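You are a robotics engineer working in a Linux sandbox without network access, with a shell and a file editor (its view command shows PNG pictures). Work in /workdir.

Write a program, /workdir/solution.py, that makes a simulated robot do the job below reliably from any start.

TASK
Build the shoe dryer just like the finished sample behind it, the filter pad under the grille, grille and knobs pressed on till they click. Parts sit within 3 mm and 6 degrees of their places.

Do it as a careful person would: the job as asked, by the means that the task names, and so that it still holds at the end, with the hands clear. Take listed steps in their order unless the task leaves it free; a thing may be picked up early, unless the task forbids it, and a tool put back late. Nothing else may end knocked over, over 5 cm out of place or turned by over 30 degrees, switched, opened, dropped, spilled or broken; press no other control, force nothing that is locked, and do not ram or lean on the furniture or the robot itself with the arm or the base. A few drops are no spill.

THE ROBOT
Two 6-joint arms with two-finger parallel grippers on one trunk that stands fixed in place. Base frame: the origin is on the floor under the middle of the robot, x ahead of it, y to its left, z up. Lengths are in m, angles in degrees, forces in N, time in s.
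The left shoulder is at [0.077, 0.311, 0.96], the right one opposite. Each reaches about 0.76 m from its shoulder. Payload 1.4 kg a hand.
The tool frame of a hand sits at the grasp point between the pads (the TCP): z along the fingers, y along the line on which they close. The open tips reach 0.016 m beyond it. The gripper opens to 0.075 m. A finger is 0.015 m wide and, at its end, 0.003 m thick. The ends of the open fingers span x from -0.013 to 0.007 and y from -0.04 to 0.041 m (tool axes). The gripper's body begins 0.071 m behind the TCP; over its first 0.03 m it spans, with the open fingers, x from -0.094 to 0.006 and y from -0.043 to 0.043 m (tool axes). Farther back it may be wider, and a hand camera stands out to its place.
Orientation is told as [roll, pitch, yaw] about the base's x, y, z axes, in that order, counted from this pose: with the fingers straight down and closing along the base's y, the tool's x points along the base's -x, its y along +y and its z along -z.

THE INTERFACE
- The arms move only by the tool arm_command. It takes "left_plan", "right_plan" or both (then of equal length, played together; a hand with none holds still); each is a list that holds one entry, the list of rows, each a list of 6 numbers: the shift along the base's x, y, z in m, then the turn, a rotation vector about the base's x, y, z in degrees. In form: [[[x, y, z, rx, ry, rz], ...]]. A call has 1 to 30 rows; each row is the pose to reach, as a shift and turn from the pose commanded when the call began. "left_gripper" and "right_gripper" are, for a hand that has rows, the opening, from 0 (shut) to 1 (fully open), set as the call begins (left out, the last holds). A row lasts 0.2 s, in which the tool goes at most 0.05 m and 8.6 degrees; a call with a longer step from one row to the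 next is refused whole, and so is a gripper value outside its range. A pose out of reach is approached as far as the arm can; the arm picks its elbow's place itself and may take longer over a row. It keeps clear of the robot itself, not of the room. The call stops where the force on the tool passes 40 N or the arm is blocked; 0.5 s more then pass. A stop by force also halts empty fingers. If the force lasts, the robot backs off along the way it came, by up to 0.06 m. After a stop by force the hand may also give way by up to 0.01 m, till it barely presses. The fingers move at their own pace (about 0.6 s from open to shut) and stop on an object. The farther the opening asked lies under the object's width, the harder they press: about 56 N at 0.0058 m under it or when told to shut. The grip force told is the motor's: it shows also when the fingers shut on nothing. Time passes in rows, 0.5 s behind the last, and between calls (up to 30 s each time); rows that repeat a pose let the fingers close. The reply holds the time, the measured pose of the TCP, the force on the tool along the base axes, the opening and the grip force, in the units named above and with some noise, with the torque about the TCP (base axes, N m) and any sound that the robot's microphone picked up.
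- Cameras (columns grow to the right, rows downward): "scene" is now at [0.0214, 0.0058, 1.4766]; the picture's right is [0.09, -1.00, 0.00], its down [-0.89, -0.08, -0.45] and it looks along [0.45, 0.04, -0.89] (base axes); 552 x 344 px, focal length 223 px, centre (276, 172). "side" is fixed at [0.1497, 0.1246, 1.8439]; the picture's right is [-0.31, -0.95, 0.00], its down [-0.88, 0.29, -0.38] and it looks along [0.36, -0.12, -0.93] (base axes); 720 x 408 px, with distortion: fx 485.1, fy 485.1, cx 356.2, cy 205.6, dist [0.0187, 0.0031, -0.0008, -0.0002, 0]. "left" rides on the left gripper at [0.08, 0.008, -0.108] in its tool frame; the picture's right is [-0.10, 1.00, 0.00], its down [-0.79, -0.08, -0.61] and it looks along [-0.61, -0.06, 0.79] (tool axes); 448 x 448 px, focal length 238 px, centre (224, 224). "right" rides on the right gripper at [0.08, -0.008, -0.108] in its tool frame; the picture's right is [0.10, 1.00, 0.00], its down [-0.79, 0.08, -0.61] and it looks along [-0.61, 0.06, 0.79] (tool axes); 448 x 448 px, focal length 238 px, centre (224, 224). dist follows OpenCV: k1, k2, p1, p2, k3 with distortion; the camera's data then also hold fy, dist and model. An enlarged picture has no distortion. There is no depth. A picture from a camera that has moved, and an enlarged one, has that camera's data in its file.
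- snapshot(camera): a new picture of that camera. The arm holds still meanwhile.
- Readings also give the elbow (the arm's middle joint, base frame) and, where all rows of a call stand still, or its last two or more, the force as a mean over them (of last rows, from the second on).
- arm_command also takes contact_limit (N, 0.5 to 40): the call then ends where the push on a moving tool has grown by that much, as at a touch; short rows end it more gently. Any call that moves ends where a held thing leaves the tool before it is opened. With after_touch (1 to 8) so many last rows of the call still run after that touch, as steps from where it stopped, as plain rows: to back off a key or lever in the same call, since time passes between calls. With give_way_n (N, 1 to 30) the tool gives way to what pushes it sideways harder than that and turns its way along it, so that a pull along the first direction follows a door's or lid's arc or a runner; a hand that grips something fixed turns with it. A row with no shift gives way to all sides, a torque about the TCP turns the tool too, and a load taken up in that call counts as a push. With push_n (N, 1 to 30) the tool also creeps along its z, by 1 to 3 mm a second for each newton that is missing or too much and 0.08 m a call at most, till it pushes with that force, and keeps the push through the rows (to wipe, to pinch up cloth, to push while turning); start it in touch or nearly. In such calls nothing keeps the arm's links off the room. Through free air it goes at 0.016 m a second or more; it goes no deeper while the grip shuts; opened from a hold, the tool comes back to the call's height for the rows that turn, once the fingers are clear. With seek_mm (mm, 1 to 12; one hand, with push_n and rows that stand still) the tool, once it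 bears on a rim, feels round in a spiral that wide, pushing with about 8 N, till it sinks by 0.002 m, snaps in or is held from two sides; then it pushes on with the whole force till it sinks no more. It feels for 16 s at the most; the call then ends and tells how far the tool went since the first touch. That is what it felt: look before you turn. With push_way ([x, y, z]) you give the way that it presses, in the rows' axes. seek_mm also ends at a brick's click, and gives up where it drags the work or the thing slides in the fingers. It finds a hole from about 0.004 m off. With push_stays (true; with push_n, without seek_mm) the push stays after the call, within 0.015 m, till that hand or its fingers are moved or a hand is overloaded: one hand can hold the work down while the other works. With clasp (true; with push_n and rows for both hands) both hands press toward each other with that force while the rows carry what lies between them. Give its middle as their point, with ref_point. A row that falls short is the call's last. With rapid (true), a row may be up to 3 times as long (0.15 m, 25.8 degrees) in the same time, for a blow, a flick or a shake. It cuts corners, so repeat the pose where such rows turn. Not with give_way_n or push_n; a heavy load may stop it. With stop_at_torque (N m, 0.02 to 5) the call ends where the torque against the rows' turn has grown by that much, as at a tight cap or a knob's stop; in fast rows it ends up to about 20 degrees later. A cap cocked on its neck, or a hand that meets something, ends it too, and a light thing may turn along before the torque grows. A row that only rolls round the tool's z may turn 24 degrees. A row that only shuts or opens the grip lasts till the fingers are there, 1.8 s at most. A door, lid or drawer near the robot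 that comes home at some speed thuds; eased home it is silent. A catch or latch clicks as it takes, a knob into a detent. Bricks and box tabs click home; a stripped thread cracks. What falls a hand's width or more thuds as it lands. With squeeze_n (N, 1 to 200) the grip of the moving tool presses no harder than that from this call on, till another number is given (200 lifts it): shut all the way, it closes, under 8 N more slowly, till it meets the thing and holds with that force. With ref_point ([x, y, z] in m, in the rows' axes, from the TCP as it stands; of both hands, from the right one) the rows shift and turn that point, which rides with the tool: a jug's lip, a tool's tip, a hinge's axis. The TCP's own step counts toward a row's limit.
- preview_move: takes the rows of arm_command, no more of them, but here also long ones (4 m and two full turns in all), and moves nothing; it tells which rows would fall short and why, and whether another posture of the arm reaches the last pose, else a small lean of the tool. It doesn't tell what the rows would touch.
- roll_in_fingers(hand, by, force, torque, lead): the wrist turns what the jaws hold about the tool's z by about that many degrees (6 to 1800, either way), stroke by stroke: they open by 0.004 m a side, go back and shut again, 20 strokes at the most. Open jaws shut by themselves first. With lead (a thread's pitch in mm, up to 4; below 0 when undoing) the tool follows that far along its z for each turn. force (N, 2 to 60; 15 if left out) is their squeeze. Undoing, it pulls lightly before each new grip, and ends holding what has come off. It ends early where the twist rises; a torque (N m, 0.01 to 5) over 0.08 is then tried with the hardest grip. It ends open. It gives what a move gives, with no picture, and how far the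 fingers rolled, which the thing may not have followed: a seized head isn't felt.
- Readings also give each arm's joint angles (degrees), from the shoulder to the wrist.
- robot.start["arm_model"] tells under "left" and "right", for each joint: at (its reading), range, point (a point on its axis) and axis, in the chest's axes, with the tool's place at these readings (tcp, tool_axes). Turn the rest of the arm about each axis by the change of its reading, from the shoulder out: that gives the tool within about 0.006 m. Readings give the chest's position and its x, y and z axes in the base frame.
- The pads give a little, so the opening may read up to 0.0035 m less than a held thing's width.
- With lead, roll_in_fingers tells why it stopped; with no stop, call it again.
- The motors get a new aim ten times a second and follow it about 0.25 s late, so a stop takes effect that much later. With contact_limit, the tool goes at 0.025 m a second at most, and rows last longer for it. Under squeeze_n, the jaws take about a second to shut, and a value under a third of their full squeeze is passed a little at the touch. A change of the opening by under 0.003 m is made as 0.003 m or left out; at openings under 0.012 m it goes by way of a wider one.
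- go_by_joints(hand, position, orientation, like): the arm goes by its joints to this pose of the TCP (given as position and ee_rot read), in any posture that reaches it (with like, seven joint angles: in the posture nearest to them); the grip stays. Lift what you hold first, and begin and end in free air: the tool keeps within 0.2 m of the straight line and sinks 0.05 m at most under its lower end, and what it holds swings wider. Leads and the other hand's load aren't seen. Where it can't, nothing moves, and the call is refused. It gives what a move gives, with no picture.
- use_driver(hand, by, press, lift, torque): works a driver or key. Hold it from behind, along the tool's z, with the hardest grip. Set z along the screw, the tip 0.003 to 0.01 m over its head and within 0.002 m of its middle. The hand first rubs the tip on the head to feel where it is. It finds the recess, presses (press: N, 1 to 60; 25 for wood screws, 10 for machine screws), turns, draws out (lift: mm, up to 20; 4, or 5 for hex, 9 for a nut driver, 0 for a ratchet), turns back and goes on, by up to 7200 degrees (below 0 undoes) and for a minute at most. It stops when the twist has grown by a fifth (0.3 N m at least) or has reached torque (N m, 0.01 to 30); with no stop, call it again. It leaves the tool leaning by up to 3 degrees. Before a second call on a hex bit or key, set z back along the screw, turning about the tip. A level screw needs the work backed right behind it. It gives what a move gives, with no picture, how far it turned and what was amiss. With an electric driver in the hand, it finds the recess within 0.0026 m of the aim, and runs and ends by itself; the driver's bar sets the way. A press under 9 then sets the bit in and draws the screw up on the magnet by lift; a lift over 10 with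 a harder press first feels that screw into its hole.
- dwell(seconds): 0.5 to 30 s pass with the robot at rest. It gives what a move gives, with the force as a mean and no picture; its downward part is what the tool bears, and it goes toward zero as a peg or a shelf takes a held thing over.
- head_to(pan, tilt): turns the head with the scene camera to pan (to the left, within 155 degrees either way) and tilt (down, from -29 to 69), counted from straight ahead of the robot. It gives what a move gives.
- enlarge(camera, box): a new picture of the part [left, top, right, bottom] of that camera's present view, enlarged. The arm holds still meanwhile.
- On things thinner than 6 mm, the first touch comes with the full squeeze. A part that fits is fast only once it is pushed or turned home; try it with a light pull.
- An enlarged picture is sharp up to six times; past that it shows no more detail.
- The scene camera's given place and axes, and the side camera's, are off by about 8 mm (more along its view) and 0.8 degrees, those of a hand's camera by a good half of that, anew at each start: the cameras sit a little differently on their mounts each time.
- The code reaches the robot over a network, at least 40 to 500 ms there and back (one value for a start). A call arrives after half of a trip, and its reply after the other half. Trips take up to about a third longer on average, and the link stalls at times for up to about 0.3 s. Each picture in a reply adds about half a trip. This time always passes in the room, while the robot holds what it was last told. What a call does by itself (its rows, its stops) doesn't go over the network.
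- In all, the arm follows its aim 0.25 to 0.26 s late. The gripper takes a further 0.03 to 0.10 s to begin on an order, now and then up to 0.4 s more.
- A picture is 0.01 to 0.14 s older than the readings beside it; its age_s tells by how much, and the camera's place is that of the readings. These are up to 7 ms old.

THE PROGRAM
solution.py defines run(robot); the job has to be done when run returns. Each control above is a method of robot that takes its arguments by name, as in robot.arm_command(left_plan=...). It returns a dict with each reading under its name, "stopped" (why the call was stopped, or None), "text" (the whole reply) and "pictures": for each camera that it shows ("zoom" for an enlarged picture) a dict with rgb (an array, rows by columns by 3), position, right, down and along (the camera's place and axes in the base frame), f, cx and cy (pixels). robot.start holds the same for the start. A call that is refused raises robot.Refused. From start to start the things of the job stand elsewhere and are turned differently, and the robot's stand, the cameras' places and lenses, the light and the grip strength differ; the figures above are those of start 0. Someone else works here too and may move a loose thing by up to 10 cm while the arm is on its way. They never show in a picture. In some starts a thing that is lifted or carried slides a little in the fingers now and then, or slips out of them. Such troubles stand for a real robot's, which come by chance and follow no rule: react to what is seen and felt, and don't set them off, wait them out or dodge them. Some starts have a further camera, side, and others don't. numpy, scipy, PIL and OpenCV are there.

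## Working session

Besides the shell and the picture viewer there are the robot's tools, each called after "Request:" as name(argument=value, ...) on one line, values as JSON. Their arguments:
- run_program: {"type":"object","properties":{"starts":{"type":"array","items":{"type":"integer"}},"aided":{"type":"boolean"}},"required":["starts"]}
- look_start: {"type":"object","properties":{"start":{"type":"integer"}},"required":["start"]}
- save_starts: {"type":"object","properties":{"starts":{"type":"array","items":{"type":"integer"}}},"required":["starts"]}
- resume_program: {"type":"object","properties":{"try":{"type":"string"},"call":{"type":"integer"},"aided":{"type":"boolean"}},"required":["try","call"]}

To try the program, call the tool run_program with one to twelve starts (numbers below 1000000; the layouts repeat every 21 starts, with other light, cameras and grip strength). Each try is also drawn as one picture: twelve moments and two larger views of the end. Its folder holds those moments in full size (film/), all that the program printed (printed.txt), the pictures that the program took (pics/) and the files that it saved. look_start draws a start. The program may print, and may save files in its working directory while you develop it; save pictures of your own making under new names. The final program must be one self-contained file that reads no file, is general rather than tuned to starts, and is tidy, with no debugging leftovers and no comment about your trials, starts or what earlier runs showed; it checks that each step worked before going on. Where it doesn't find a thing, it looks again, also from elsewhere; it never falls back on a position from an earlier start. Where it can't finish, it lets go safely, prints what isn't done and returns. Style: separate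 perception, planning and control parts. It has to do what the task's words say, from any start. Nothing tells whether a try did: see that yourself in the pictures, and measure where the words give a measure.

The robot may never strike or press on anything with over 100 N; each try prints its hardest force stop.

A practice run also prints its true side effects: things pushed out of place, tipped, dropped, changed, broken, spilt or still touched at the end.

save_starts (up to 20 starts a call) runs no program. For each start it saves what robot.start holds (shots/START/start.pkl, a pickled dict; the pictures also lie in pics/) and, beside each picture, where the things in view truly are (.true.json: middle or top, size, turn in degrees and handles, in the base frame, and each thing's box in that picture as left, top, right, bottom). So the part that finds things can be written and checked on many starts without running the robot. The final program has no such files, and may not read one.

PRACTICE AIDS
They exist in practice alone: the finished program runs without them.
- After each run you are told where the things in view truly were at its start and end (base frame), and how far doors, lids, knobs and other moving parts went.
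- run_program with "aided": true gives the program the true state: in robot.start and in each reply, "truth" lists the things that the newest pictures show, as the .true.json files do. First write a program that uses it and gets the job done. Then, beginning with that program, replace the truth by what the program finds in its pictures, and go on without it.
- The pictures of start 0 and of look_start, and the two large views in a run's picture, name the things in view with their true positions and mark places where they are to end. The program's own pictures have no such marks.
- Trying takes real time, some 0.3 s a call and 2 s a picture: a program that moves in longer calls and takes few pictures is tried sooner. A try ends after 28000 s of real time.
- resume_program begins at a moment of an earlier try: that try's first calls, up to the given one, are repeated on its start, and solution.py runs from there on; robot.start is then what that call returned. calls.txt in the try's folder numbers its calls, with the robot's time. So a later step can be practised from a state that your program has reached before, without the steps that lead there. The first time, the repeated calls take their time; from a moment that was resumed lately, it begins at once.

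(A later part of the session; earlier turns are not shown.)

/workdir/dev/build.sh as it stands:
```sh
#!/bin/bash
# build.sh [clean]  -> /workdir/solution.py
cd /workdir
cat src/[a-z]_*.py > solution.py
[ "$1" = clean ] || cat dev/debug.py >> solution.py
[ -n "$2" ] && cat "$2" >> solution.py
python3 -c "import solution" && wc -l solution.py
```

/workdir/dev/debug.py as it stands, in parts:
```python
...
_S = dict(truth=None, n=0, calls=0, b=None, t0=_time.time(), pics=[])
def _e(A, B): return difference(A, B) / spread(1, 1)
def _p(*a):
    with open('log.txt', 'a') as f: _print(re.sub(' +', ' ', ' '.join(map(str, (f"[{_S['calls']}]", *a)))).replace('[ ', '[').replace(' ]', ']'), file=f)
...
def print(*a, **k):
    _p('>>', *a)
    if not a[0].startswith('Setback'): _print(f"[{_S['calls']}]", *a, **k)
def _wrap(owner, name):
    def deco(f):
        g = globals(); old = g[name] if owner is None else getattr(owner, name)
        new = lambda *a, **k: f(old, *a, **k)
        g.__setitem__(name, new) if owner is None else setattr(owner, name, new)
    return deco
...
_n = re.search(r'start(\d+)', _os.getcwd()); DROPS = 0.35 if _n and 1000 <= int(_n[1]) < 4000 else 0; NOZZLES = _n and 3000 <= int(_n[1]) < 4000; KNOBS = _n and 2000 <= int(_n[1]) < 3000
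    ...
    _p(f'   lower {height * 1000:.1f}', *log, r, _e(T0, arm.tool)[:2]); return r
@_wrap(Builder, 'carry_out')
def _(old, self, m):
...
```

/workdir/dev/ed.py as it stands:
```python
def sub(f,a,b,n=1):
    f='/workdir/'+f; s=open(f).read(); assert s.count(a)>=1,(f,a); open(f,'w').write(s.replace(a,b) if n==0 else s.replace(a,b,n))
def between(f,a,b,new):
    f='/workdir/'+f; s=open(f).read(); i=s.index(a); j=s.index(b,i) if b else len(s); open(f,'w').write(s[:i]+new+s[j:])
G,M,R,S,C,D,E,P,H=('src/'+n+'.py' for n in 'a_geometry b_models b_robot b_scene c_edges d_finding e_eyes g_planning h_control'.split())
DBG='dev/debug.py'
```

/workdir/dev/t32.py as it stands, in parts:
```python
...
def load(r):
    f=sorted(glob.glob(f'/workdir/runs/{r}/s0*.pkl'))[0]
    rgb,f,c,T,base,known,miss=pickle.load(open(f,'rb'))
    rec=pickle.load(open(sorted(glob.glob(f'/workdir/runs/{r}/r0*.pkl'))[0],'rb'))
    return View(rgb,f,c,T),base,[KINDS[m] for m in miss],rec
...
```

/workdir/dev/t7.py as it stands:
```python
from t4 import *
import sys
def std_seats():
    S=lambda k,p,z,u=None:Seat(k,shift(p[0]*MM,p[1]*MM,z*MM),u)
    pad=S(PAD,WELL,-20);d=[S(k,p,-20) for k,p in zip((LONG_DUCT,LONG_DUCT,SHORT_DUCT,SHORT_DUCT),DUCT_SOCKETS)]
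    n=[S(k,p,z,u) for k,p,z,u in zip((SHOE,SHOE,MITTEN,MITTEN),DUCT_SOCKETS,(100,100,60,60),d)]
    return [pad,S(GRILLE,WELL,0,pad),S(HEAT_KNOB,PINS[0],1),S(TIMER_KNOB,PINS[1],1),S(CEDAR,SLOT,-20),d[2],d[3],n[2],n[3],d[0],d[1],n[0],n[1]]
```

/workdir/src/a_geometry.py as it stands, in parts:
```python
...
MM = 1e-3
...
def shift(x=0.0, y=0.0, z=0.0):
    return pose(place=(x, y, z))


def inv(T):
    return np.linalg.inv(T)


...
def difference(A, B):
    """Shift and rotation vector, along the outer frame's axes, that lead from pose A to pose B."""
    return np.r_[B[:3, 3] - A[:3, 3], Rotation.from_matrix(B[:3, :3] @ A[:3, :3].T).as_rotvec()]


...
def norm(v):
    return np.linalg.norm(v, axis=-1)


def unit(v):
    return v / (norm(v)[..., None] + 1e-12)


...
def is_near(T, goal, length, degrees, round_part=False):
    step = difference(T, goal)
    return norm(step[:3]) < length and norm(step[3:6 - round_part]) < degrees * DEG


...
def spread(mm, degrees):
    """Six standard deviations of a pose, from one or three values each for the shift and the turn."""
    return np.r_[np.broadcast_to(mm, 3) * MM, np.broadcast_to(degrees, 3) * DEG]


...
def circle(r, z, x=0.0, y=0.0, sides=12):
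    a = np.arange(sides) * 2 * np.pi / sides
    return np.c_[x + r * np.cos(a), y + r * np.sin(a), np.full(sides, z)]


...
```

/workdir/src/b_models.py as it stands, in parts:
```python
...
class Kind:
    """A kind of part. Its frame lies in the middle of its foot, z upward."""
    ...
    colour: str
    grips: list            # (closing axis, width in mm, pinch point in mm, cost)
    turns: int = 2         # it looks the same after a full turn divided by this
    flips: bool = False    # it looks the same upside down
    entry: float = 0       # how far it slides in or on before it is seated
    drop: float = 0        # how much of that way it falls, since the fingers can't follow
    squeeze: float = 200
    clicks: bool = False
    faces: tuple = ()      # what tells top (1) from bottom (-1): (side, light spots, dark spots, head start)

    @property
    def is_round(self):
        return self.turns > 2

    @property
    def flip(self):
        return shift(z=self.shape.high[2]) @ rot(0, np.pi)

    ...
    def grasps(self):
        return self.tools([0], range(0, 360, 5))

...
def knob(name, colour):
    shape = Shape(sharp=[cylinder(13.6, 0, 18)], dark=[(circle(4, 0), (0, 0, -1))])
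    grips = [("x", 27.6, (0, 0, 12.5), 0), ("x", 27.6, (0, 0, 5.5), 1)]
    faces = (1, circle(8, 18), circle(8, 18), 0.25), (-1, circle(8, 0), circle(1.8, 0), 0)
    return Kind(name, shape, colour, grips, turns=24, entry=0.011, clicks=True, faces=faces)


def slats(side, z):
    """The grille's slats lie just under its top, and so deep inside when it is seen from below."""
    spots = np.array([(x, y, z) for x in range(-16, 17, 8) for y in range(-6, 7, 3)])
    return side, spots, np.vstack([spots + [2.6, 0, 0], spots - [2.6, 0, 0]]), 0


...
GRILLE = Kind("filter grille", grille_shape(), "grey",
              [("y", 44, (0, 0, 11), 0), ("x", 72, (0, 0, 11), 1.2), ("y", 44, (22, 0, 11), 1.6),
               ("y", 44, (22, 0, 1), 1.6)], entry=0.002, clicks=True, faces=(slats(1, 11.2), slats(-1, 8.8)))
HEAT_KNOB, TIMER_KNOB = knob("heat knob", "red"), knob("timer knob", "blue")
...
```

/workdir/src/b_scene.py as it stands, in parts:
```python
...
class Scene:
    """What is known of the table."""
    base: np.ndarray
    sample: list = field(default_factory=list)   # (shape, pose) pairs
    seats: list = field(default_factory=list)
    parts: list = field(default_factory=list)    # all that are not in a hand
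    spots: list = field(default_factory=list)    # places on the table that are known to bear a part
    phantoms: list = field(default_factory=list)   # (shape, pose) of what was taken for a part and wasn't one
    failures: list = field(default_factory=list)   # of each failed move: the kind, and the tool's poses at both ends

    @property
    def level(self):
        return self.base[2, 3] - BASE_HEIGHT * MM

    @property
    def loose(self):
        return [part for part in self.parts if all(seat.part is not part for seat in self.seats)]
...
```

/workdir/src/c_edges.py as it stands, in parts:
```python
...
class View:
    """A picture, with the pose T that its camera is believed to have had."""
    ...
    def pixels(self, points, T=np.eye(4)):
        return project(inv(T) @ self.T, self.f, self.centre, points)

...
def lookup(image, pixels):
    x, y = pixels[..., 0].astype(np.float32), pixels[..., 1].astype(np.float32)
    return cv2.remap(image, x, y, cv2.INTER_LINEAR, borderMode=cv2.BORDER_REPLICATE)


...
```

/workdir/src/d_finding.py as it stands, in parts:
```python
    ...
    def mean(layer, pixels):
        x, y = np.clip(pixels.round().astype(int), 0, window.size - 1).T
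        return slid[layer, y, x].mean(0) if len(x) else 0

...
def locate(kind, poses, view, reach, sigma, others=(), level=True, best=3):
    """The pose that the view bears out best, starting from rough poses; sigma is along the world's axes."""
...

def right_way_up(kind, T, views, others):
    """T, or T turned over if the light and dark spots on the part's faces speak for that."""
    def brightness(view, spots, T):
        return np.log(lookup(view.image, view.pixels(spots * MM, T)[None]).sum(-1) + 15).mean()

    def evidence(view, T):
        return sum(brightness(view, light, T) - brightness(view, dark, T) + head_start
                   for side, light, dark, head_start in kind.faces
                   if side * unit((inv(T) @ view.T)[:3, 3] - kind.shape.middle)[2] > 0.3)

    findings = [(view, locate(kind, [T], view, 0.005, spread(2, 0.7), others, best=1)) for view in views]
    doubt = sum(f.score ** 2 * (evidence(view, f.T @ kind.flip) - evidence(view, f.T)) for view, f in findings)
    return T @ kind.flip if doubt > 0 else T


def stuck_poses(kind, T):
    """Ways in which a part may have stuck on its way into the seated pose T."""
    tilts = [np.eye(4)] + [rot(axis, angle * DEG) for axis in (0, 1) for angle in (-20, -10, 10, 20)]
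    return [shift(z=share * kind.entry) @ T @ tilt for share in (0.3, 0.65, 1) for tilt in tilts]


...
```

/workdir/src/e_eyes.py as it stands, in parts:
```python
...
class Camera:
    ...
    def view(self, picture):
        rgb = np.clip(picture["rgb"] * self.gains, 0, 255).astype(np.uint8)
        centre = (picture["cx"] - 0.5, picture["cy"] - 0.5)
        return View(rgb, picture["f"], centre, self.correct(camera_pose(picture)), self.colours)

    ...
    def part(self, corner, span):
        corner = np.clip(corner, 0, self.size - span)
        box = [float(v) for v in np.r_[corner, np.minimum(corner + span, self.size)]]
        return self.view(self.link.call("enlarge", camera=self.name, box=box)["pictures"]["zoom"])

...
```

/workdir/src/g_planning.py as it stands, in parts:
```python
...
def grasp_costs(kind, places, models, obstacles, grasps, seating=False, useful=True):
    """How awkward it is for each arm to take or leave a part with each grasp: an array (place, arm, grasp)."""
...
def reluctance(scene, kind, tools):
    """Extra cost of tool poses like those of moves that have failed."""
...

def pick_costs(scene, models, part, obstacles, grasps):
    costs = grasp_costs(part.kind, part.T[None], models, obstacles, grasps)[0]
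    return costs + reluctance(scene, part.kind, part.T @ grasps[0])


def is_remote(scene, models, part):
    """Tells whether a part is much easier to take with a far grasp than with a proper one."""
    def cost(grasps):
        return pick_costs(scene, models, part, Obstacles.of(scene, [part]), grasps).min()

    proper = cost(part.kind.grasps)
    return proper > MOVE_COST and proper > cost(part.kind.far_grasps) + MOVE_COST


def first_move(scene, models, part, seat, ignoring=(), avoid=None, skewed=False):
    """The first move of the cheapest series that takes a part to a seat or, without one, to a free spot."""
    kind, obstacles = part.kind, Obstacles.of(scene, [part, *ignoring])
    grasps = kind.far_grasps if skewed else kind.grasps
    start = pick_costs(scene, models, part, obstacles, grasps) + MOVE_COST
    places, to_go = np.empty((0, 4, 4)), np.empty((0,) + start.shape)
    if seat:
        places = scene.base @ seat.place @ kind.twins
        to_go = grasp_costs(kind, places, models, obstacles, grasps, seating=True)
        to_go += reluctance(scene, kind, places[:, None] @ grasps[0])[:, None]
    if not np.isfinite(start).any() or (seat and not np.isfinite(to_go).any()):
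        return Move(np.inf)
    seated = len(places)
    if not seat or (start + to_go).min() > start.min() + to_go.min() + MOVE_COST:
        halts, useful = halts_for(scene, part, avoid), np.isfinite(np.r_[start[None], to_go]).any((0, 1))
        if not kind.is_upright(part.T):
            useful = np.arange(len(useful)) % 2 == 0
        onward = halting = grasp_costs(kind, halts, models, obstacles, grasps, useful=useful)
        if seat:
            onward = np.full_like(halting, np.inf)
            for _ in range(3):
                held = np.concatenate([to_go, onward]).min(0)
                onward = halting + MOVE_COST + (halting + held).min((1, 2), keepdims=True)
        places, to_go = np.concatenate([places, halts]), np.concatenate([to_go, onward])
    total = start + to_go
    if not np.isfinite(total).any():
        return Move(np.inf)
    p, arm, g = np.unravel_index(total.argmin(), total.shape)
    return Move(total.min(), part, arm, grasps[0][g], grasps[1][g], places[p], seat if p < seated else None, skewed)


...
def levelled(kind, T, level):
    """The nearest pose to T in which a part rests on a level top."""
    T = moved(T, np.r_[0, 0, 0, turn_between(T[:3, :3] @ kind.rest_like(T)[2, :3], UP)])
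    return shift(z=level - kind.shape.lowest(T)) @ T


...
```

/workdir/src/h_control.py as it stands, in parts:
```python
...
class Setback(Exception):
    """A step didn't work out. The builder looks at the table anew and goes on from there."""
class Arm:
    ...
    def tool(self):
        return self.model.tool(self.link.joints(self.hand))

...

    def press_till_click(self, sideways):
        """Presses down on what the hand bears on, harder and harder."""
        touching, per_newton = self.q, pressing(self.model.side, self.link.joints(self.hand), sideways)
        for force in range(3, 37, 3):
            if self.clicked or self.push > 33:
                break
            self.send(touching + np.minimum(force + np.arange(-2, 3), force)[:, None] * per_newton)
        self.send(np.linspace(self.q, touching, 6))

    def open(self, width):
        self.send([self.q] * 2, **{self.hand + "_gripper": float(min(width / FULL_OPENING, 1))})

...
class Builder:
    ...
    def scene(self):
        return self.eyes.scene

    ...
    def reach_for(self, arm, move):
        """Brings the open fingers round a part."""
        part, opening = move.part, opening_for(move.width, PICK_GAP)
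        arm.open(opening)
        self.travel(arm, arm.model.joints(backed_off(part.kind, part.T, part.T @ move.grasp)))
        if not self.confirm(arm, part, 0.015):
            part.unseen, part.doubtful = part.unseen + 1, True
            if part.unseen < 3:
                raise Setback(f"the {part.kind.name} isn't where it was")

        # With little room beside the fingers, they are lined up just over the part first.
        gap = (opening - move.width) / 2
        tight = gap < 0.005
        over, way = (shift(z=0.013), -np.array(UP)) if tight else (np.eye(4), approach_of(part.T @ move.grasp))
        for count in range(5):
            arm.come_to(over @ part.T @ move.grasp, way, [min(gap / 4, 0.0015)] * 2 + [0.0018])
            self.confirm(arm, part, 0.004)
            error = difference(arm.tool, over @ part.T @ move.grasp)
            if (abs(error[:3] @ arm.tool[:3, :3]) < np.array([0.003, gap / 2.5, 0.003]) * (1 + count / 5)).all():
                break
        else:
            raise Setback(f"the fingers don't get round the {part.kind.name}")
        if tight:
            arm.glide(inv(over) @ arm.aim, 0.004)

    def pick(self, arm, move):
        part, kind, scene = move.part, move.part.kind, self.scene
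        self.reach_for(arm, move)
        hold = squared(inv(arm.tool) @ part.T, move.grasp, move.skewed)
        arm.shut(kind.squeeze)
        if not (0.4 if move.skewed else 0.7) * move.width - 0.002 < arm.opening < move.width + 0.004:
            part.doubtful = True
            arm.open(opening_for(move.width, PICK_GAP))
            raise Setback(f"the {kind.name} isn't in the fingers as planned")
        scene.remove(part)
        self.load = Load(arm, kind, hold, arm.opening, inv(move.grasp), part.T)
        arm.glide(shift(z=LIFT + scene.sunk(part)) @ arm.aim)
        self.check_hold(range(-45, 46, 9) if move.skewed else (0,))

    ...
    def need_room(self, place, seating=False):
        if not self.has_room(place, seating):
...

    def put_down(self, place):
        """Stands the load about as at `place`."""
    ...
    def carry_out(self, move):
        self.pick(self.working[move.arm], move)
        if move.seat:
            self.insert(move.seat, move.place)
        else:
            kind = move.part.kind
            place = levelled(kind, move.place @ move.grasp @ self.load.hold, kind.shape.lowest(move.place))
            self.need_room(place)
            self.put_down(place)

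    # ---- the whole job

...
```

```bash
cd /workdir/dev && cat > e1.py <<'EOF'
from ed import *
# ---- way up
sub(M,'''    faces: tuple = ()      # what tells top (1) from bottom (-1): (side, light spots, dark spots, head start)
''','')
between(M,'    faces = (1, circle(8, 18)','DUCTS = ','''    return Kind(name, shape, colour, grips, turns=24, entry=0.011, clicks=True)


''')
sub(M,', entry=0.002, clicks=True, faces=(slats(1, 11.2), slats(-1, 8.8)))',', entry=0.002, clicks=True)')
between(D,'def right_way_up(','def stuck_poses','''def slats_match(view, T):
    """How well the view shows a grille's slats. They lie at its top, and so deep inside when seen from below."""
    eye = (inv(T) @ view.T)[:3, 3] / MM
    level, mouth = (11.3, 11.8) if eye[2] > 6 else (8.8, 0)
    x, y = np.meshgrid(np.arange(-34, 34.1, 0.4), np.arange(-20, 20.1, 0.4))
    points = np.dstack([x, y, np.full_like(x, level)])
    at_mouth = points + (eye - points) * (mouth - level) / (eye[2] - level)
    seen = (abs(at_mouth[..., :2]) < (33, 19)).all(-1)
    change = norm(cv2.Sobel(np.log(lookup(view.image, view.pixels(points * MM, T)) + 15), -1, 1, 0))
    edges = [-29.1, 29.1] + [middle + side for middle in range(-24, 25, 8) for side in (-1.1, 1.1)]
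    expected = np.exp(-(x[..., None] - edges) ** 2).sum(-1) * (abs(y) < 14.9)
    return np.corrcoef(change[seen], expected[seen])[0, 1] if seen.sum() > 1000 and change[seen].std() else 0


def bore_match(view, T):
    """How well the view shows the dark bore in a knob's foot; a plain top counts as a faint bore would."""
    def brightness(radius):
        return np.log(lookup(view.image, view.pixels(circle(radius, 0) * MM, T)[None]).sum(-1) + 15).mean()

    slope = unit((inv(T) @ view.T)[:3, 3] - HEAT_KNOB.shape.middle)[2]
    return brightness(8) - brightness(1.8) if slope < -0.3 else 0.25 * (slope > 0.3)


def right_way_up(kind, T, views, others):
    """T, or T turned over if the part has the same outline both ways and its faces speak for that."""
    if kind is not GRILLE and not kind.is_round:
        return T
    match = bore_match if kind.is_round else slats_match
    findings = [(view, locate(kind, [T], view, 0.005, spread(2, 0.7), others, best=1)) for view in views]
    doubt = sum(f.score ** 2 * (match(view, f.T @ kind.flip) - match(view, f.T)) for view, f in findings)
    return T @ kind.flip if doubt > 0 else T


''')
# ---- planner
between(P,'def pick_costs(','def is_remote','''def weariness(scene, kind, halts):
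    """Extra cost of halts on the table after earlier ones, so that a part isn't carried round in circles."""
    earlier = np.reshape([T[:3, 3] for other, T in scene.stops if other is kind], (-1, 3))
    return (0.1 + 0.3 * (norm(halts[:, None, :3, 3] - earlier) < 0.02)).sum(1)


def handling_costs(scene, models, kind, places, obstacles, grasps, **options):
    costs = grasp_costs(kind, places, models, obstacles, grasps, **options)
    p, arm, g = np.nonzero(np.isfinite(costs))
    costs[p, arm, g] += reluctance(scene, kind, places[p] @ grasps[0][g])
    return costs


def pick_costs(scene, models, part, obstacles, grasps):
    level = levelled(part.kind, part.T, scene.level)
    T = level if is_near(level, part.T, 0.005, 8) else part.T
    return handling_costs(scene, models, part.kind, T[None], obstacles, grasps)[0]


''')
sub(P,'''        to_go = grasp_costs(kind, places, models, obstacles, grasps, seating=True)
        to_go += reluctance(scene, kind, places[:, None] @ grasps[0])[:, None]
''','''        to_go = handling_costs(scene, models, kind, places, obstacles, grasps, seating=True)
''')
sub(P,'onward = halting = grasp_costs(kind, halts, models, obstacles, grasps, useful=useful)','onward = halting = handling_costs(scene, models, kind, halts, obstacles, grasps, useful=useful)')
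sub(P,'''        places, to_go = np.concatenate([places, halts]), np.concatenate([to_go, onward])
''','''        onward = onward + weariness(scene, kind, halts)[:, None, None]
        places, to_go = np.concatenate([places, halts]), np.concatenate([to_go, onward])
''')
sub(S,'''    failures: list''','''    stops: list = field(default_factory=list)      # the kind and the place of each part that was left on the table
    failures: list''')
sub(H,'''            self.need_room(place)
            self.put_down(place)
''','''            self.need_room(place)
            self.put_down(place)
            self.scene.stops.append((kind, place))
''')
between(H,'''            error = difference(arm.tool, over @ part.T @ move.grasp)''','    def pick(self','''            error = difference(arm.tool, over @ part.T @ move.grasp)
            if (abs(error[:3] @ arm.tool[:3, :3]) < np.array([0.003, gap / 2.5, 0.003]) * (1 + count / 5)).all():
                if not tight or self.slips_over(arm, (part.T @ move.grasp)[2, 3]):
                    return
        raise Setback(f"the fingers don't get round the {part.kind.name}")

    @staticmethod
    def slips_over(arm, level):
        """Lowers the open fingers to a level. If they land on the part instead, it raises them again and says so."""
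        top = arm.aim
        arm.glide(shift(z=level - arm.tool[2, 3]) @ top, 0.004)
        if arm.tool[2, 3] < level + 0.004:
            return True
        arm.glide(shift(z=0.01) @ top)
        return False

''')
sub(DBG,'''@_wrap(Builder, 'carry_out')''','''@_wrap(Builder, 'slips_over')
def _(old, self, arm, level):
    g = arm.glide; T0 = arm.tool
    def glide(T, *a):
        g(T, *a); _p('   over', (arm.tool[2, 3] - level) * 1000, _e(T0, arm.tool), np.array(self.link.reply[arm.hand + '_ft_force']))
    if _S.get('shove'):
        d = _S['shove'].pop(0); g(arm.aim @ shift(y=d) ); _p('   shoved', d, _e(T0, arm.tool)); T0 = arm.tool
    arm.glide = glide
    try: return old(arm, level)
    finally: del arm.glide
@_wrap(Builder, 'carry_out')''')
EOF
python3 e1.py && cd .. && dev/build.sh dbg && awk 'length>120' src/*.py; cat dev/t80.py | head -20; cat dev/plan_all.sh
```

```text
2816 solution.py
from t16 import *
import json
def view_of(run,n):
    f=glob.glob(f'/workdir/runs/{run}/pics/{n:03d}_*.png')[0]; p=json.load(open(f[:-3]+'json'))
    return View(cv2.imread(f)[...,::-1].copy(),p['f'],(p['cx']-.5,p['cy']-.5),camera_pose(p),HAND_COLOURS)
BOX=Kind('box',Shape(sharp=[cuboid(72,43.8,0,11.8)]),'grey',[],flips=True)
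def find(v,rests,level=.74):
    best=Finding(BOX,None)
    for r in rests:
        poses=resting_poses(BOX,r,v.size/2,level,v)
        f=locate(BOX,poses,v,.03,spread(20,4),best=4)
        if f.T is not None: f=locate(BOX,[f.T],v,.003,spread(20,4),best=1)
        if f.score>best.score: best=f
    return best
def rectified(v,T,z,k=6):
    x,y=np.meshgrid(np.arange(-40,40,1/k),np.arange(-26,26,1/k))
    return lookup(v.image,v.pixels(np.stack([x,y,x*0+z],-1)*MM,T))
if __name__=='__main__':
    ims=[]
    for n in (115,178,310,371,306,171):
(OMP_NUM_THREADS=1 timeout 570 python3 t16.py $1 > /tmp/a.txt 2>&1 & OMP_NUM_THREADS=1 timeout 570 python3 t16.py $2 > /tmp/b.txt 2>&1; wait); cat /tmp/a.txt /tmp/b.txt
```

```bash
cd /workdir/dev && cat > e1.py <<'EOF'
from ed import *
between(H,'    @staticmethod\n    def slips_over','    def pick(self','')
sub(H,'self.slips_over(arm, (part.T @ move.grasp)[2, 3])','arm.sink_to((part.T @ move.grasp)[2, 3])')
sub(H,'''    def press_till_click(''','''    def sink_to(self, level):
        """Lowers the tool to a level. Tells whether it got there; if it lands on something first, it rises again."""
        top = self.aim
        self.glide(shift(z=level - self.tool[2, 3]) @ top, 0.004)
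        if self.tool[2, 3] < level + 0.004:
            return True
        self.glide(shift(z=0.01) @ top)
        return False

    def press_till_click(''')
sub(DBG,"""@_wrap(Builder, 'slips_over')
def _(old, self, arm, level):""","""@_wrap(Arm, 'sink_to')
def _(old, arm, level):""")
sub(DBG,"np.array(self.link.reply[arm.hand + '_ft_force']))\n    if _S.get('shove')","np.array(arm.link.reply[arm.hand + '_ft_force']))\n    if _S.get('shove')")
EOF
python3 e1.py && cd .. && dev/build.sh dbg && awk 'length>120' src/*.py; cd dev; head -12 t16.py; cat > t85.py <<'EOF'
from t80 import *
D=pickle.load(open('grille_set.pkl','rb'))
V=[(n,up,View(rgb,f,c,C),T) for n,up,rgb,f,c,C,T in D]
e=np.array([slats_match(v,T)-slats_match(v,T@GRILLE.flip) for n,up,v,T in V]);up=np.array([d[1] for d in V]);h=np.array(['h' in d[0] for d in V])
for nm,s in (('up hand',up&~h),('up head',up&h),('down hand',~up&~h),('down head',~up&h)):
    print('  ',nm,s.sum(),np.percentile(e[s],[0,10,50,90,100]).round(2).tolist(),'wrong',[V[i][0] for i in np.flatnonzero(s&((e>0)!=up))][:12])
EOF
python3 t85.py
```

```text
2815 solution.py
from t7 import *
import os
BASES={0:(.52,.03),2:(.52,-.12),4:(.52,-.02),6:(.52,-.02),5:(.57,-.07),1:(.57,-.17),13:(.57,-.17),7:(.62,-.12),12:(.62,-.12),8:(.47,-.27),9:(.52,.08),17:(.52,.08),10:(.52,-.07),11:(.57,-.02),14:(.62,-.02),19:(.52,.03),3:(.417,.46)}
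C=float(os.environ.get('C',0))
def scene_of(s):
    B=pickle.load(open('bases.pkl','rb'))[s];B=shift(*BASES.get(s,B[:2,3]),.79)@rot(2,(-45 if s==3 else -90)*DEG);seats=std_seats();S=B@shift(0,.29,.0695)
    sc=Scene(B,[(PLINTH,S),(BASE,S)]+[(x.kind.shape,S@x.place) for x in seats],seats)
    seen=[]
    for t in truth(s):
        if t['name'] in KINDS and not any(norm(np.array(t['centre'])-c)<.01 for c in seen):
            seen.append(t['centre']);sc.parts.append(Part(KINDS[t['name']],tpose(t)))
    sc.spots=table_spots(sc)
   up hand 98 [-0.02, 0.45, 0.65, 0.74, 0.86] wrong ['45l', '70l']
   up head 219 [-0.07, -0.02, 0.09, 0.33, 0.88] wrong ['48sh', '48sh', '35sh', '35sh', '35sh', '98sh', '56sh', '45sh', '54sh', '81sh', '56sh', '73sh']
   down hand 22 [-0.48, -0.43, -0.23, -0.15, 0.11] wrong ['254', '599']
   down head 15 [-0.67, -0.65, -0.5, -0.16, -0.14] wrong []
```

```bash
cd /workdir/dev && sed -n 12,60p t16.py; time C=10 bash plan_all.sh "0 1 7 14" "2 3 12 8" | cut -c1-200 | tail -40
```

```text
    sc.spots=table_spots(sc)
    M=[ArmModel(k,np.eye(4),np.arctan2(B[1,1],B[0,1])) for k in SIDES.values()]
    for m in M: m.errors[9]=C*MM; m.errors[3]=C/3.9*DEG; m.outset=np.array([(C+2.5)*MM,0])
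    return sc,M
def tl(T): return round(np.degrees(np.arccos(-T[2,2].clip(-1,1)))*(1 if T[2,0]<=0 else -1))
if __name__=='__main__':
  for s in map(int,sys.argv[1:]):
    sc,M=scene_of(s);t0=time.time();out=[];bad=0
    for n in range(30):
        if not sc.open_seats: break
        m=next_move(sc,M)
        if m is None: out.append('STUCK '+str([x.kind.name for x in sc.open_seats]));break
        mod=M[m.arm];k=m.part.kind
        q=[parked(mod),mod.joints(backed_off(k,m.part.T,m.part.T@m.grasp)),mod.joints(shift(z=LIFT)@m.part.T@m.grasp),mod.joints(shift(z=LIFT+k.entry*bool(m.seat))@m.place@m.grasp),mod.joints(backed_off(k,m.place,m.place@m.grasp))]
        r1=route(mod,q[0],q[1],hand_spheres(m.width+.02),Obstacles.of(sc))
        body=np.vstack([hand_spheres(m.width),np.c_[apply(inv(m.grasp),k.shape.skin),np.zeros(len(k.shape.skin))]])
        r2=route(mod,q[2],q[3],body,Obstacles.of(sc,[m.part]))
        out.append(f"{k.name.replace('filter ','')[:3]}{'LR'[m.arm]}{'' if m.seat else '*'}{'~' if m.skewed else ''}:{m.cost:.1f}/{tl(m.part.T@m.grasp)}>{tl(m.place@m.grasp)}"+(f'[{mod.slack(mod.joints(m.part.T@m.grasp))/DEG:.0f}]' if mod.slack(mod.joints(m.part.T@m.grasp))<8*DEG else ''))
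        m.part.T=m.place
        if m.seat: m.seat.part=m.part
        r3=route(mod,q[4],q[0],hand_spheres(m.width+.008),Obstacles.of(sc))
        if any(r is None for r in(r1,r2,r3)): out[-1]+=' NOROUTE'+str([r is None for r in(r1,r2,r3)])
    print(s,len(sc.parts),f'{time.time()-t0:.0f}s',len(out),' '.join(out),flush=True)
0 13 31s 16 padL:1.5/5>5 griL:1.6/0>0 heaR:1.5/20>20 timR:1.3/0>0 cedR:1.3/30>30 shoR:1.2/35>35 shoL:1.4/45>45 mitL:1.3/40>40 mitR:1.3/30>30 lonL:1.1/25>25 lonR*:2.4/0>0 lonL:1.4/30>30 shoR*:2.1/10>10
1 13 39s 18 padR:3.1/20>20 griR:1.8/0>0 heaR:2.1/35>35 timR:1.3/0>0 cedR:1.1/15>15 shoR:1.2/30>30 shoR*:2.1/20>20 shoR:1.1/25>25 mitR:1.5/30>30 mitL*:2.3/0>0 mitR:1.3/30>30 lonR:1.2/35>35 lonR*:4.3/70
7 13 29s 17 padR*:3.0/20>20 padR:1.9/30>30 griR*:5.5/15>15 griR:3.5/30>30 heaR:2.7/35>35 timR:1.6/25>25 cedR:1.7/45>45 shoR:1.3/40>40 shoR:1.7/35>35 mitR:1.4/45>45 mitR:1.5/40>40 lonR:1.7/55>55 lonL*:
14 13 33s 18 padR:2.2/45>45 griL:3.5/30>30 heaL:2.9/45>45 timR:1.7/25>25 cedR:1.6/35>35 shoR:1.5/50>50 lonR*:1.0/10>10 shoL*:4.6/65>65 shoR:1.3/40>40 mitL*:2.6/15>15 mitR:1.6/50>50 mitR:2.7/45>45 lonL
2 13 35s 17 padR:1.5/10>10 shoR*:2.1/40>40 griR:1.7/10>10 heaR:1.5/20>20 timR:1.3/0>0 cedR:1.1/5>5 shoR:1.0/20>20 shoR:1.1/25>25 mitR:1.4/-35>-35 lonL*:1.0/15>15 mitL*:2.3/20>20 mitR:1.2/20>20 lonR:1.
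3 13 36s 15 padL:1.4/0>0 griL:1.9/15>15 heaL:1.3/0>0 timL:1.6/20>20 cedL:2.5/55>55[7] shoL*:1.2/35>35 shoL:1.0/20>20 shoL:1.2/30>30 mitL:1.2/35>35 mitL:1.6/15>15 lonL:1.0/5>5 lonL:1.1/5>5 shoL:1.0/10>
12 13 21s 16 padR:1.9/30>30 griL:4.6/45>45 heaR:2.0/30>30 timR:1.5/20>20 cedR:1.2/25>25 shoR:1.4/40>40 shoL*:2.2/20>20 shoR:1.2/35>35 mitR:1.4/45>45 mitL*:4.0/60>60 mitR:1.5/40>40 lonR:2.5/65>65 lonR*
8 13 26s 14 padR:1.5/10>10 griR:1.6/5>5 heaR:1.3/0>0 timR:1.3/0>0 cedR:1.7/40>40 shoR:1.0/0>0 shoR:1.3/20>20 mitR:1.0/10>10 mitR:1.2/10>10 lonR:1.2/30>30 lonL*:2.6/55>55 lonR:1.2/10>10 shoR:1.1/30>30 
real	2m13.316s
user	4m4.185s
sys	0m5.023s
```

```bash
cd /workdir && cat >> dev/debug.py <<'EOF'
if _n and 4000 <= int(_n[1]) < 5000: _S['shove'] = [0.005, -0.003, 0.002]
EOF
dev/build.sh dbg
```

```text
2816 solution.py
```

Request:
run_program(starts=[112,114,119,44,22,4004,4018,4002], aided=true)

```text
start 112: the program ran to its end; ended at 1224 s after 755 calls; force stops 0; side effects: none; picture: runs/046_start112/film.png
truly, at the start (base frame, m): long duct middle [0.678, 0.13, 0.807], turned 3.0 degrees; long duct middle [0.476, -0.239, 0.807], turned -57.0 degrees; short duct middle [0.5, -0.039, 0.787], turned -170.0 degrees; short duct middle [0.476, -0.587, 0.787], turned 136.0 degrees; shoe nozzle middle [0.646, -0.448, 0.763], turned -75.0 degrees; shoe nozzle middle [0.533, 0.125, 0.763], turned 63.0 degrees; mitten nozzle middle [0.409, -0.186, 0.769], turned -127.0 degrees; mitten nozzle middle [0.557, -0.465, 0.769], turned 88.0 degrees; filter pad middle [0.57, -0.395, 0.749], turned -121.0 degrees; cedar block middle [0.484, -0.31, 0.762], turned -50.0 degrees; filter grille middle [0.459, -0.118, 0.746], turned -1.0 degrees;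 heat knob middle [0.57, 0.061, 0.749], turned -97.0 degrees; timer knob middle [0.477, -0.518, 0.749], turned 89.0 degrees
truly, at the end (base frame, m): long duct middle [0.65, -0.089, 0.837], turned -90.0 degrees; long duct middle [0.65, -0.027, 0.837], turned -90.0 degrees; short duct middle [0.65, -0.151, 0.817], turned 90.0 degrees; short duct middle [0.65, -0.213, 0.817], turned 90.0 degrees; shoe nozzle middle [0.64, -0.026, 0.913], turned -90.0 degrees; shoe nozzle middle [0.64, -0.089, 0.913], turned -90.0 degrees; mitten nozzle middle [0.65, -0.15, 0.879], turned -90.0 degrees; mitten nozzle middle [0.65, -0.212, 0.879], turned 90.0 degrees; filter pad middle [0.588, -0.05, 0.779], turned -90.0 degrees; cedar block middle [0.588, -0.12, 0.792], turned -90.0 degrees; filter grille middle [0.588, -0.05, 0.796], turned 90.0 degrees; heat knob middle [0.588, -0.168, 0.8], turned -157.0 degrees; timer knob middle [0.588, -0.218, 0.8], turned -121.0 degrees
[755] end t=1223 real=971 cpu=80 493MB
[755] The shoe dryer is built.

start 114: the program ran to its end; ended at 1050 s after 659 calls; force stops 0; side effects: none; picture: runs/046_start114/film.png
truly, at the start (base frame, m): long duct middle [0.517, 0.505, 0.807], turned -90.0 degrees; long duct middle [0.633, 0.008, 0.807], turned 172.0 degrees; short duct middle [0.503, 0.346, 0.787], turned 96.0 degrees; short duct middle [0.336, -0.191, 0.787], turned 139.0 degrees; shoe nozzle middle [0.73, -0.105, 0.763], turned 175.0 degrees; shoe nozzle middle [0.361, 0.254, 0.763], turned -152.0 degrees; mitten nozzle middle [0.63, 0.075, 0.769], turned -67.0 degrees; mitten nozzle middle [0.373, -0.255, 0.769], turned 8.0 degrees; filter pad middle [0.375, -0.067, 0.749], turned 11.0 degrees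; cedar block middle [0.503, -0.171, 0.762], turned -36.0 degrees; filter grille middle [0.344, 0.142, 0.746], turned -110.0 degrees; heat knob middle [0.378, 0.457, 0.749], turned 149.0 degrees; timer knob middle [0.314, -0.284, 0.749], turned 164.0 degrees; dryer base middle [0.52, 0.08, 0.771], turned -90.0 degrees
truly, at the end (base frame, m): long duct middle [0.55, 0.173, 0.837], turned -90.0 degrees; long duct middle [0.55, 0.111, 0.837], turned 90.0 degrees; short duct middle [0.55, 0.049, 0.817], turned 90.0 degrees; short duct middle [0.55, -0.013, 0.817], turned 90.0 degrees; shoe nozzle middle [0.54, 0.111, 0.913], turned -90.0 degrees; shoe nozzle middle [0.54, 0.172, 0.913], turned -90.0 degrees; mitten nozzle middle [0.55, -0.012, 0.879], turned -90.0 degrees; mitten nozzle middle [0.55, 0.049, 0.879], turned 90.0 degrees; filter pad middle [0.488, 0.15, 0.779], turned -90.0 degrees; cedar block middle [0.488, 0.08, 0.792], turned -90.0 degrees; filter grille middle [0.488, 0.15, 0.796], turned 90.0 degrees; heat knob middle [0.488, 0.032, 0.8], turned 135.0 degrees; timer knob middle [0.488, -0.018, 0.8], turned 179.0 degrees
[659] end t=1049 real=835 cpu=79 383MB
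[659] The shoe dryer is built.

start 119: the program ran to its end; ended at 1165 s after 763 calls; force stops 0; side effects: none; picture: runs/046_start119/film.png
truly, at the start (base frame, m): long duct middle [0.534, 0.258, 0.807], turned 27.0 degrees; long duct middle [0.492, -0.115, 0.807], turned -114.0 degrees; short duct middle [0.756, 0.151, 0.787], turned -85.0 degrees; short duct middle [0.47, -0.047, 0.787], turned 48.0 degrees; shoe nozzle middle [0.783, -0.239, 0.763], turned -56.0 degrees; shoe nozzle middle [0.563, 0.149, 0.763], turned -175.0 degrees; mitten nozzle middle [0.578, 0.38, 0.769], turned 163.0 degrees; mitten nozzle middle [0.693, -0.255, 0.769], turned -91.0 degrees; filter pad middle [0.47, -0.193, 0.749], turned 143.0 degrees; cedar block middle [0.544, -0.346, 0.762], turned 106.0 degrees; filter grille middle [0.461, 0.044, 0.746], turned -21.0 degrees; heat knob middle [0.519, 0.329, 0.749], turned 29.0 degrees; timer knob middle [0.533, -0.419, 0.749], turned -145.0 degrees
truly, at the end (base frame, m): long duct middle [0.65, 0.073, 0.837], turned 90.0 degrees; long duct middle [0.65, 0.011, 0.837], turned -90.0 degrees; short duct middle [0.65, -0.113, 0.817], turned -90.0 degrees; short duct middle [0.65, -0.051, 0.817], turned 90.0 degrees; shoe nozzle middle [0.64, 0.011, 0.913], turned -90.0 degrees; shoe nozzle middle [0.64, 0.073, 0.913], turned -90.0 degrees; mitten nozzle middle [0.65, -0.113, 0.879], turned 90.0 degrees; mitten nozzle middle [0.65, -0.051, 0.879], turned -90.0 degrees; filter pad middle [0.588, 0.05, 0.779], turned 89.0 degrees; cedar block middle [0.589, -0.02, 0.792], turned 90.0 degrees; filter grille middle [0.588, 0.05, 0.796], turned 90.0 degrees; heat knob middle [0.588, -0.068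, 0.8], turned 24.0 degrees; timer knob middle [0.588, -0.118, 0.8], turned -101.0 degrees
[763] end t=1164 real=932 cpu=79 476MB
[763] The shoe dryer is built.

start 44: the program ran to its end; ended at 1023 s after 691 calls; force stops 0; side effects: none; picture: runs/046_start44/film.png
truly, at the start (base frame, m): long duct middle [0.535, 0.164, 0.807], turned 29.0 degrees; long duct middle [0.408, -0.321, 0.807], turned -117.0 degrees; short duct middle [0.329, -0.134, 0.787], turned -147.0 degrees; short duct middle [0.601, -0.424, 0.787], turned -107.0 degrees; shoe nozzle middle [0.648, -0.069, 0.763], turned -3.0 degrees; shoe nozzle middle [0.452, 0.297, 0.763], turned 113.0 degrees; mitten nozzle middle [0.552, 0.104, 0.769], turned -99.0 degrees; mitten nozzle middle [0.33, -0.322, 0.769], turned 100.0 degrees; filter pad middle [0.488, -0.313, 0.749], turned 62.0 degrees; cedar block middle [0.472, -0.388, 0.762], turned 135.0 degrees; filter grille middle [0.395, -0.036, 0.746], turned -49.0 degrees; heat knob middle [0.388, 0.13, 0.749], turned -100.0 degrees; timer knob middle [0.501, -0.5, 0.749], turned 22.0 degrees
truly, at the end (base frame, m): long duct middle [0.55, -0.089, 0.837], turned -90.0 degrees; long duct middle [0.55, -0.027, 0.837], turned -90.0 degrees; short duct middle [0.55, -0.151, 0.817], turned -90.0 degrees; short duct middle [0.55, -0.213, 0.817], turned -90.0 degrees; shoe nozzle middle [0.54, -0.089, 0.913], turned -90.0 degrees; shoe nozzle middle [0.54, -0.026, 0.913], turned -90.0 degrees; mitten nozzle middle [0.55, -0.212, 0.879], turned -90.0 degrees; mitten nozzle middle [0.55, -0.15, 0.879], turned 90.0 degrees; filter pad middle [0.488, -0.05, 0.779], turned 89.0 degrees; cedar block middle [0.488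, -0.12, 0.792], turned 90.0 degrees; filter grille middle [0.488, -0.05, 0.796], turned -90.0 degrees; heat knob middle [0.488, -0.168, 0.8], turned -143.0 degrees; timer knob middle [0.488, -0.218, 0.8], turned 21.0 degrees
[691] end t=1022 real=824 cpu=105 627MB
[691] The shoe dryer is built.

start 22: the program ran to its end; ended at 1474 s after 747 calls; force stops 0; side effects: none; picture: runs/046_start22/film.png
truly, at the start (base frame, m): long duct middle [0.731, -0.032, 0.807], turned 176.0 degrees; long duct middle [0.5, -0.426, 0.807], turned 123.0 degrees; short duct middle [0.516, 0.075, 0.787], turned 144.0 degrees; short duct middle [0.575, -0.4, 0.787], turned -18.0 degrees; shoe nozzle middle [0.4, -0.144, 0.763], turned 53.0 degrees; shoe nozzle middle [0.628, 0.01, 0.763], turned 89.0 degrees; mitten nozzle middle [0.532, 0.223, 0.769], turned 91.0 degrees; mitten nozzle middle [0.512, -0.517, 0.769], turned 162.0 degrees; filter pad middle [0.499, -0.353, 0.749], turned -103.0 degrees; cedar block middle [0.441, -0.204, 0.762], turned -100.0 degrees; filter grille middle [0.424, -0.032, 0.746], turned -158.0 degrees; heat knob middle [0.47, 0.166, 0.749], turned -86.0 degrees; timer knob middle [0.428, -0.33, 0.749], turned 34.0 degrees; dryer base middle [0.57, -0.17, 0.771], turned -90.0 degrees; folded football shirt middle [0.525, 0.707, 0.791], turned -90.0 degrees; folded football shirt middle [0.52, 0.708, 0.771], turned -89.0 degrees
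truly, at the end (base frame, m): long duct middle [0.6, -0.139, 0.837], turned 90.0 degrees; long duct middle [0.6, -0.077, 0.837], turned 90.0 degrees; short duct middle [0.6, -0.201, 0.817], turned 90.0 degrees; short duct middle [0.6, -0.263, 0.817], turned -90.0 degrees; shoe nozzle middle [0.59, -0.077, 0.913], turned -90.0 degrees; shoe nozzle middle [0.59, -0.138, 0.913], turned -90.0 degrees; mitten nozzle middle [0.6, -0.263, 0.879], turned 91.0 degrees; mitten nozzle middle [0.601, -0.2, 0.879], turned -90.0 degrees; filter pad middle [0.539, -0.1, 0.779], turned 90.0 degrees; cedar block middle [0.538, -0.17, 0.792], turned -90.0 degrees; filter grille middle [0.538, -0.1, 0.796], turned -90.0 degrees; heat knob middle [0.538, -0.218, 0.8], turned 139.0 degrees; timer knob middle [0.538, -0.268, 0.8], turned 40.0 degrees
[747] end t=1469 real=1120 cpu=87 541MB
[747] The shoe dryer is built.

start 4004: the program ran to its end; ended at 1288 s after 832 calls; force stops 0; side effects: none; picture: runs/046_start4004/film.png
truly, at the start (base frame, m): long duct middle [0.534, 0.258, 0.807], turned 27.0 degrees; long duct middle [0.492, -0.115, 0.807], turned -114.0 degrees; short duct middle [0.756, 0.151, 0.787], turned -85.0 degrees; short duct middle [0.47, -0.047, 0.787], turned 48.0 degrees; shoe nozzle middle [0.783, -0.239, 0.763], turned -56.0 degrees; shoe nozzle middle [0.563, 0.149, 0.763], turned -175.0 degrees; mitten nozzle middle [0.578, 0.38, 0.769], turned 163.0 degrees; mitten nozzle middle [0.693, -0.255, 0.769], turned -91.0 degrees; filter pad middle [0.47, -0.193, 0.749], turned 143.0 degrees; cedar block middle [0.544, -0.346, 0.762], turned 106.0 degrees; filter grille middle [0.461, 0.044, 0.746], turned -21.0 degrees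; heat knob middle [0.519, 0.329, 0.749], turned 29.0 degrees; timer knob middle [0.533, -0.419, 0.749], turned -145.0 degrees; dryer base middle [0.62, -0.02, 0.771], turned -90.0 degrees
truly, at the end (base frame, m): long duct middle [0.65, 0.073, 0.837], turned 90.0 degrees; long duct middle [0.65, 0.011, 0.837], turned -90.0 degrees; short duct middle [0.65, -0.113, 0.817], turned -90.0 degrees; short duct middle [0.65, -0.051, 0.817], turned 90.0 degrees; shoe nozzle middle [0.639, 0.012, 0.913], turned -91.0 degrees; shoe nozzle middle [0.64, 0.072, 0.913], turned -90.0 degrees; mitten nozzle middle [0.65, -0.112, 0.879], turned 90.0 degrees; mitten nozzle middle [0.65, -0.051, 0.879], turned -89.0 degrees; filter pad middle [0.587, 0.05, 0.779], turned 90.0 degrees; cedar block middle [0.588, -0.02, 0.792], turned 89.0 degrees; filter grille middle [0.588, 0.05, 0.796], turned 90.0 degrees; heat knob middle [0.588, -0.068, 0.8], turned 28.0 degrees; timer knob middle [0.588, -0.118, 0.8], turned -11.0 degrees
[832] end t=1287 real=1048 cpu=73 360MB
[832] The shoe dryer is built.

start 4018: the program ran to its end; ended at 1363 s after 731 calls; force stops 0; side effects: none; picture: runs/046_start4018/film.png
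truly, at the start (base frame, m): long duct middle [0.678, 0.13, 0.807], turned 3.0 degrees; long duct middle [0.476, -0.239, 0.807], turned -57.0 degrees; short duct middle [0.5, -0.039, 0.787], turned -170.0 degrees; short duct middle [0.476, -0.587, 0.787], turned 136.0 degrees; shoe nozzle middle [0.646, -0.448, 0.763], turned -75.0 degrees; shoe nozzle middle [0.533, 0.125, 0.763], turned 63.0 degrees; mitten nozzle middle [0.409, -0.186, 0.769], turned -127.0 degrees; mitten nozzle middle [0.557, -0.465, 0.769], turned 88.0 degrees; filter pad middle [0.57, -0.395, 0.749], turned -121.0 degrees; cedar block middle [0.484, -0.31, 0.762], turned -50.0 degrees; filter grille middle [0.459, -0.118, 0.746], turned -1.0 degrees; heat knob middle [0.57, 0.061, 0.749], turned -97.0 degrees; timer knob middle [0.477, -0.518, 0.749], turned 89.0 degrees
truly, at the end (base frame, m): long duct middle [0.65, -0.089, 0.837], turned -90.0 degrees; long duct middle [0.65, -0.027, 0.837], turned -90.0 degrees; short duct middle [0.65, -0.151, 0.817], turned 90.0 degrees; short duct middle [0.65, -0.213, 0.817], turned 90.0 degrees; shoe nozzle middle [0.64, -0.027, 0.913], turned -90.0 degrees; shoe nozzle middle [0.64, -0.089, 0.913], turned -90.0 degrees; mitten nozzle middle [0.65, -0.15, 0.879], turned -90.0 degrees; mitten nozzle middle [0.65, -0.212, 0.879], turned 90.0 degrees; filter pad middle [0.588, -0.05, 0.779], turned -90.0 degrees; cedar block middle [0.588, -0.12, 0.792], turned -91.0 degrees; filter grille middle [0.588, -0.05, 0.796], turned -90.0 degrees; heat knob middle [0.588, -0.168, 0.8], turned -159.0 degrees; timer knob middle [0.588, -0.218, 0.8], turned 134.0 degrees
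[731] end t=1359 real=1049 cpu=73 501MB
[731] The shoe dryer is built.

start 4002: the program ran to its end; ended at 1389 s after 790 calls; force stops 0; side effects: none; picture: runs/046_start4002/film.png
truly, at the start (base frame, m): long duct middle [0.468, 0.264, 0.807], turned 179.0 degrees; long duct middle [0.692, -0.334, 0.807], turned -168.0 degrees; short duct middle [0.589, 0.246, 0.787], turned -45.0 degrees; short duct middle [0.553, -0.336, 0.787], turned -11.0 degrees; shoe nozzle middle [0.419, -0.167, 0.763], turned -55.0 degrees; shoe nozzle middle [0.499, -0.021, 0.763], turned -49.0 degrees; mitten nozzle middle [0.736, 0.128, 0.769], turned -46.0 degrees; mitten nozzle middle [0.514, -0.542, 0.769], turned 108.0 degrees; filter pad middle [0.501, -0.119, 0.749], turned -67.0 degrees; cedar block middle [0.492, -0.31, 0.762], turned 98.0 degrees; filter grille middle [0.604, 0.092, 0.746], turned 97.0 degrees; heat knob middle [0.456, 0.157, 0.749], turned -67.0 degrees; timer knob middle [0.448, -0.422, 0.749], turned -70.0 degrees
truly, at the end (base frame, m): long duct middle [0.65, -0.027, 0.837], turned -90.0 degrees; long duct middle [0.65, -0.089, 0.837], turned -90.0 degrees; short duct middle [0.65, -0.213, 0.817], turned -90.0 degrees; short duct middle [0.65, -0.15, 0.817], turned 90.0 degrees; shoe nozzle middle [0.64, -0.089, 0.913], turned -90.0 degrees; shoe nozzle middle [0.64, -0.026, 0.913], turned -90.0 degrees; mitten nozzle middle [0.65, -0.212, 0.879], turned -90.0 degrees; mitten nozzle middle [0.65, -0.15, 0.879], turned 90.0 degrees; filter pad middle [0.588, -0.05, 0.779], turned -90.0 degrees; cedar block middle [0.588, -0.12, 0.792], turned 90.0 degrees; filter grille middle [0.588, -0.05, 0.796], turned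 90.0 degrees; heat knob middle [0.588, -0.168, 0.8], turned -157.0 degrees; timer knob middle [0.588, -0.218, 0.8], turned -25.0 degrees
[790] end t=1387 real=1083 cpu=79 337MB
[790] The shoe dryer is built.
```

```bash
cd /workdir; grep -E 'DROP|Setback|stopped|identify|CRASH|over |shoved|!! \[\] ' runs/046_*/log.txt | cut -c1-200; for r in runs/046_*; do echo $r $(grep -c '==' $r/log.txt); done
```

```text
runs/046_start112/log.txt:[48] identify filter pad 0.77 at [573.2 -385.2 750.3] tilt 1 e[-3.3 2.1 0.6] t0 6s
runs/046_start112/log.txt:[99] >> Setback: the filter pad has shifted too far in the fingers.
runs/046_start112/log.txt:[222] over -0.44704432781517145 [0.6 -1. -14.3 0.1 0.1 -0.1] [-0.7 0.8 -0.1]
runs/046_start114/log.txt:[61] >> Setback: the filter pad has shifted too far in the fingers.
runs/046_start114/log.txt:[79] >> Setback: the filter pad isn't where it was.
runs/046_start114/log.txt:[91] identify filter pad 0.94 at [415.3 326.4 747.2] tilt 0 e[-0.7 -0.2 1.5] t0 1s
runs/046_start119/log.txt:[113] over 1.198257520949042 [3.4 -1.7 -11.8 -0.4 -0.9 -0.] [2. -0.1 1.1]
runs/046_start4002/log.txt:[48] >> Setback: the filter pad isn't where it was.
runs/046_start4002/log.txt:[59] identify filter pad 0.93 at [406.2 -82.9 740.1] tilt 1 e[-0.9 1. 0.9] t0 2s
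runs/046_start4002/log.txt:[117] shoved 0.005 [-1.9 4.3 -3.7 -0. 0.2 0.1]
runs/046_start4002/log.txt:[118] over 9.354111722791547 [5.3 -2. -2. -0.6 -1.4 0.] [-0.2 0.5 1.8]
runs/046_start4002/log.txt:[119] over 13.844945692182531 [-1.6 1.2 2.5 0.2 0.5 0.] [0.4 -0.5 -1.1]
runs/046_start4002/log.txt:[128] shoved -0.003 [0.3 -1.6 -0.2 -0. -0.1 0.]
runs/046_start4002/log.txt:[129] over -0.09265890040810465 [-0.9 -0.8 -12.7 0.2 0.2 -0.1] [-0.2 1.4 0.8]
runs/046_start4004/log.txt:[106] shoved 0.005 [2.9 -2.2 -2.3 0.1 0.2 -0.1]
runs/046_start4004/log.txt:[107] over 2.5187130301073113 [1.5 -0.4 -8. -0.1 -0.2 0.1] [0.3 -0.2 0.2]
runs/046_start4018/log.txt:[142] shoved 0.005 [1. 3.2 -0.3 0. -0.2 0.1]
runs/046_start4018/log.txt:[143] over 10.597881487368843 [4.8 -1. -2.4 -0.6 -1.3 -0.1] [-2. 1.6 4.3]
runs/046_start4018/log.txt:[144] over 15.256003050224454 [-4.2 0.1 2.3 -0.3 0.9 -0.1] [0.5 0.2 -0.2]
runs/046_start4018/log.txt:[149] shoved -0.003 [-0.7 -3.2 -0.3 -0.1 0. -0.]
runs/046_start4018/log.txt:[150] over 0.11136038592662878 [0.1 -0.1 -12.8 0.1 -0.1 0.1] [-0.9 1.8 0.]
runs/046_start44/log.txt:[52] identify filter pad 0.80 at [489.9 -300.4 743.9] tilt 1 e[-1.2 -0.1 0.] t0 7s
runs/046_start112 18
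runs/046_start114 17
runs/046_start119 18
runs/046_start22 18
runs/046_start4002 19
runs/046_start4004 17
runs/046_start4018 17
runs/046_start44 18
```

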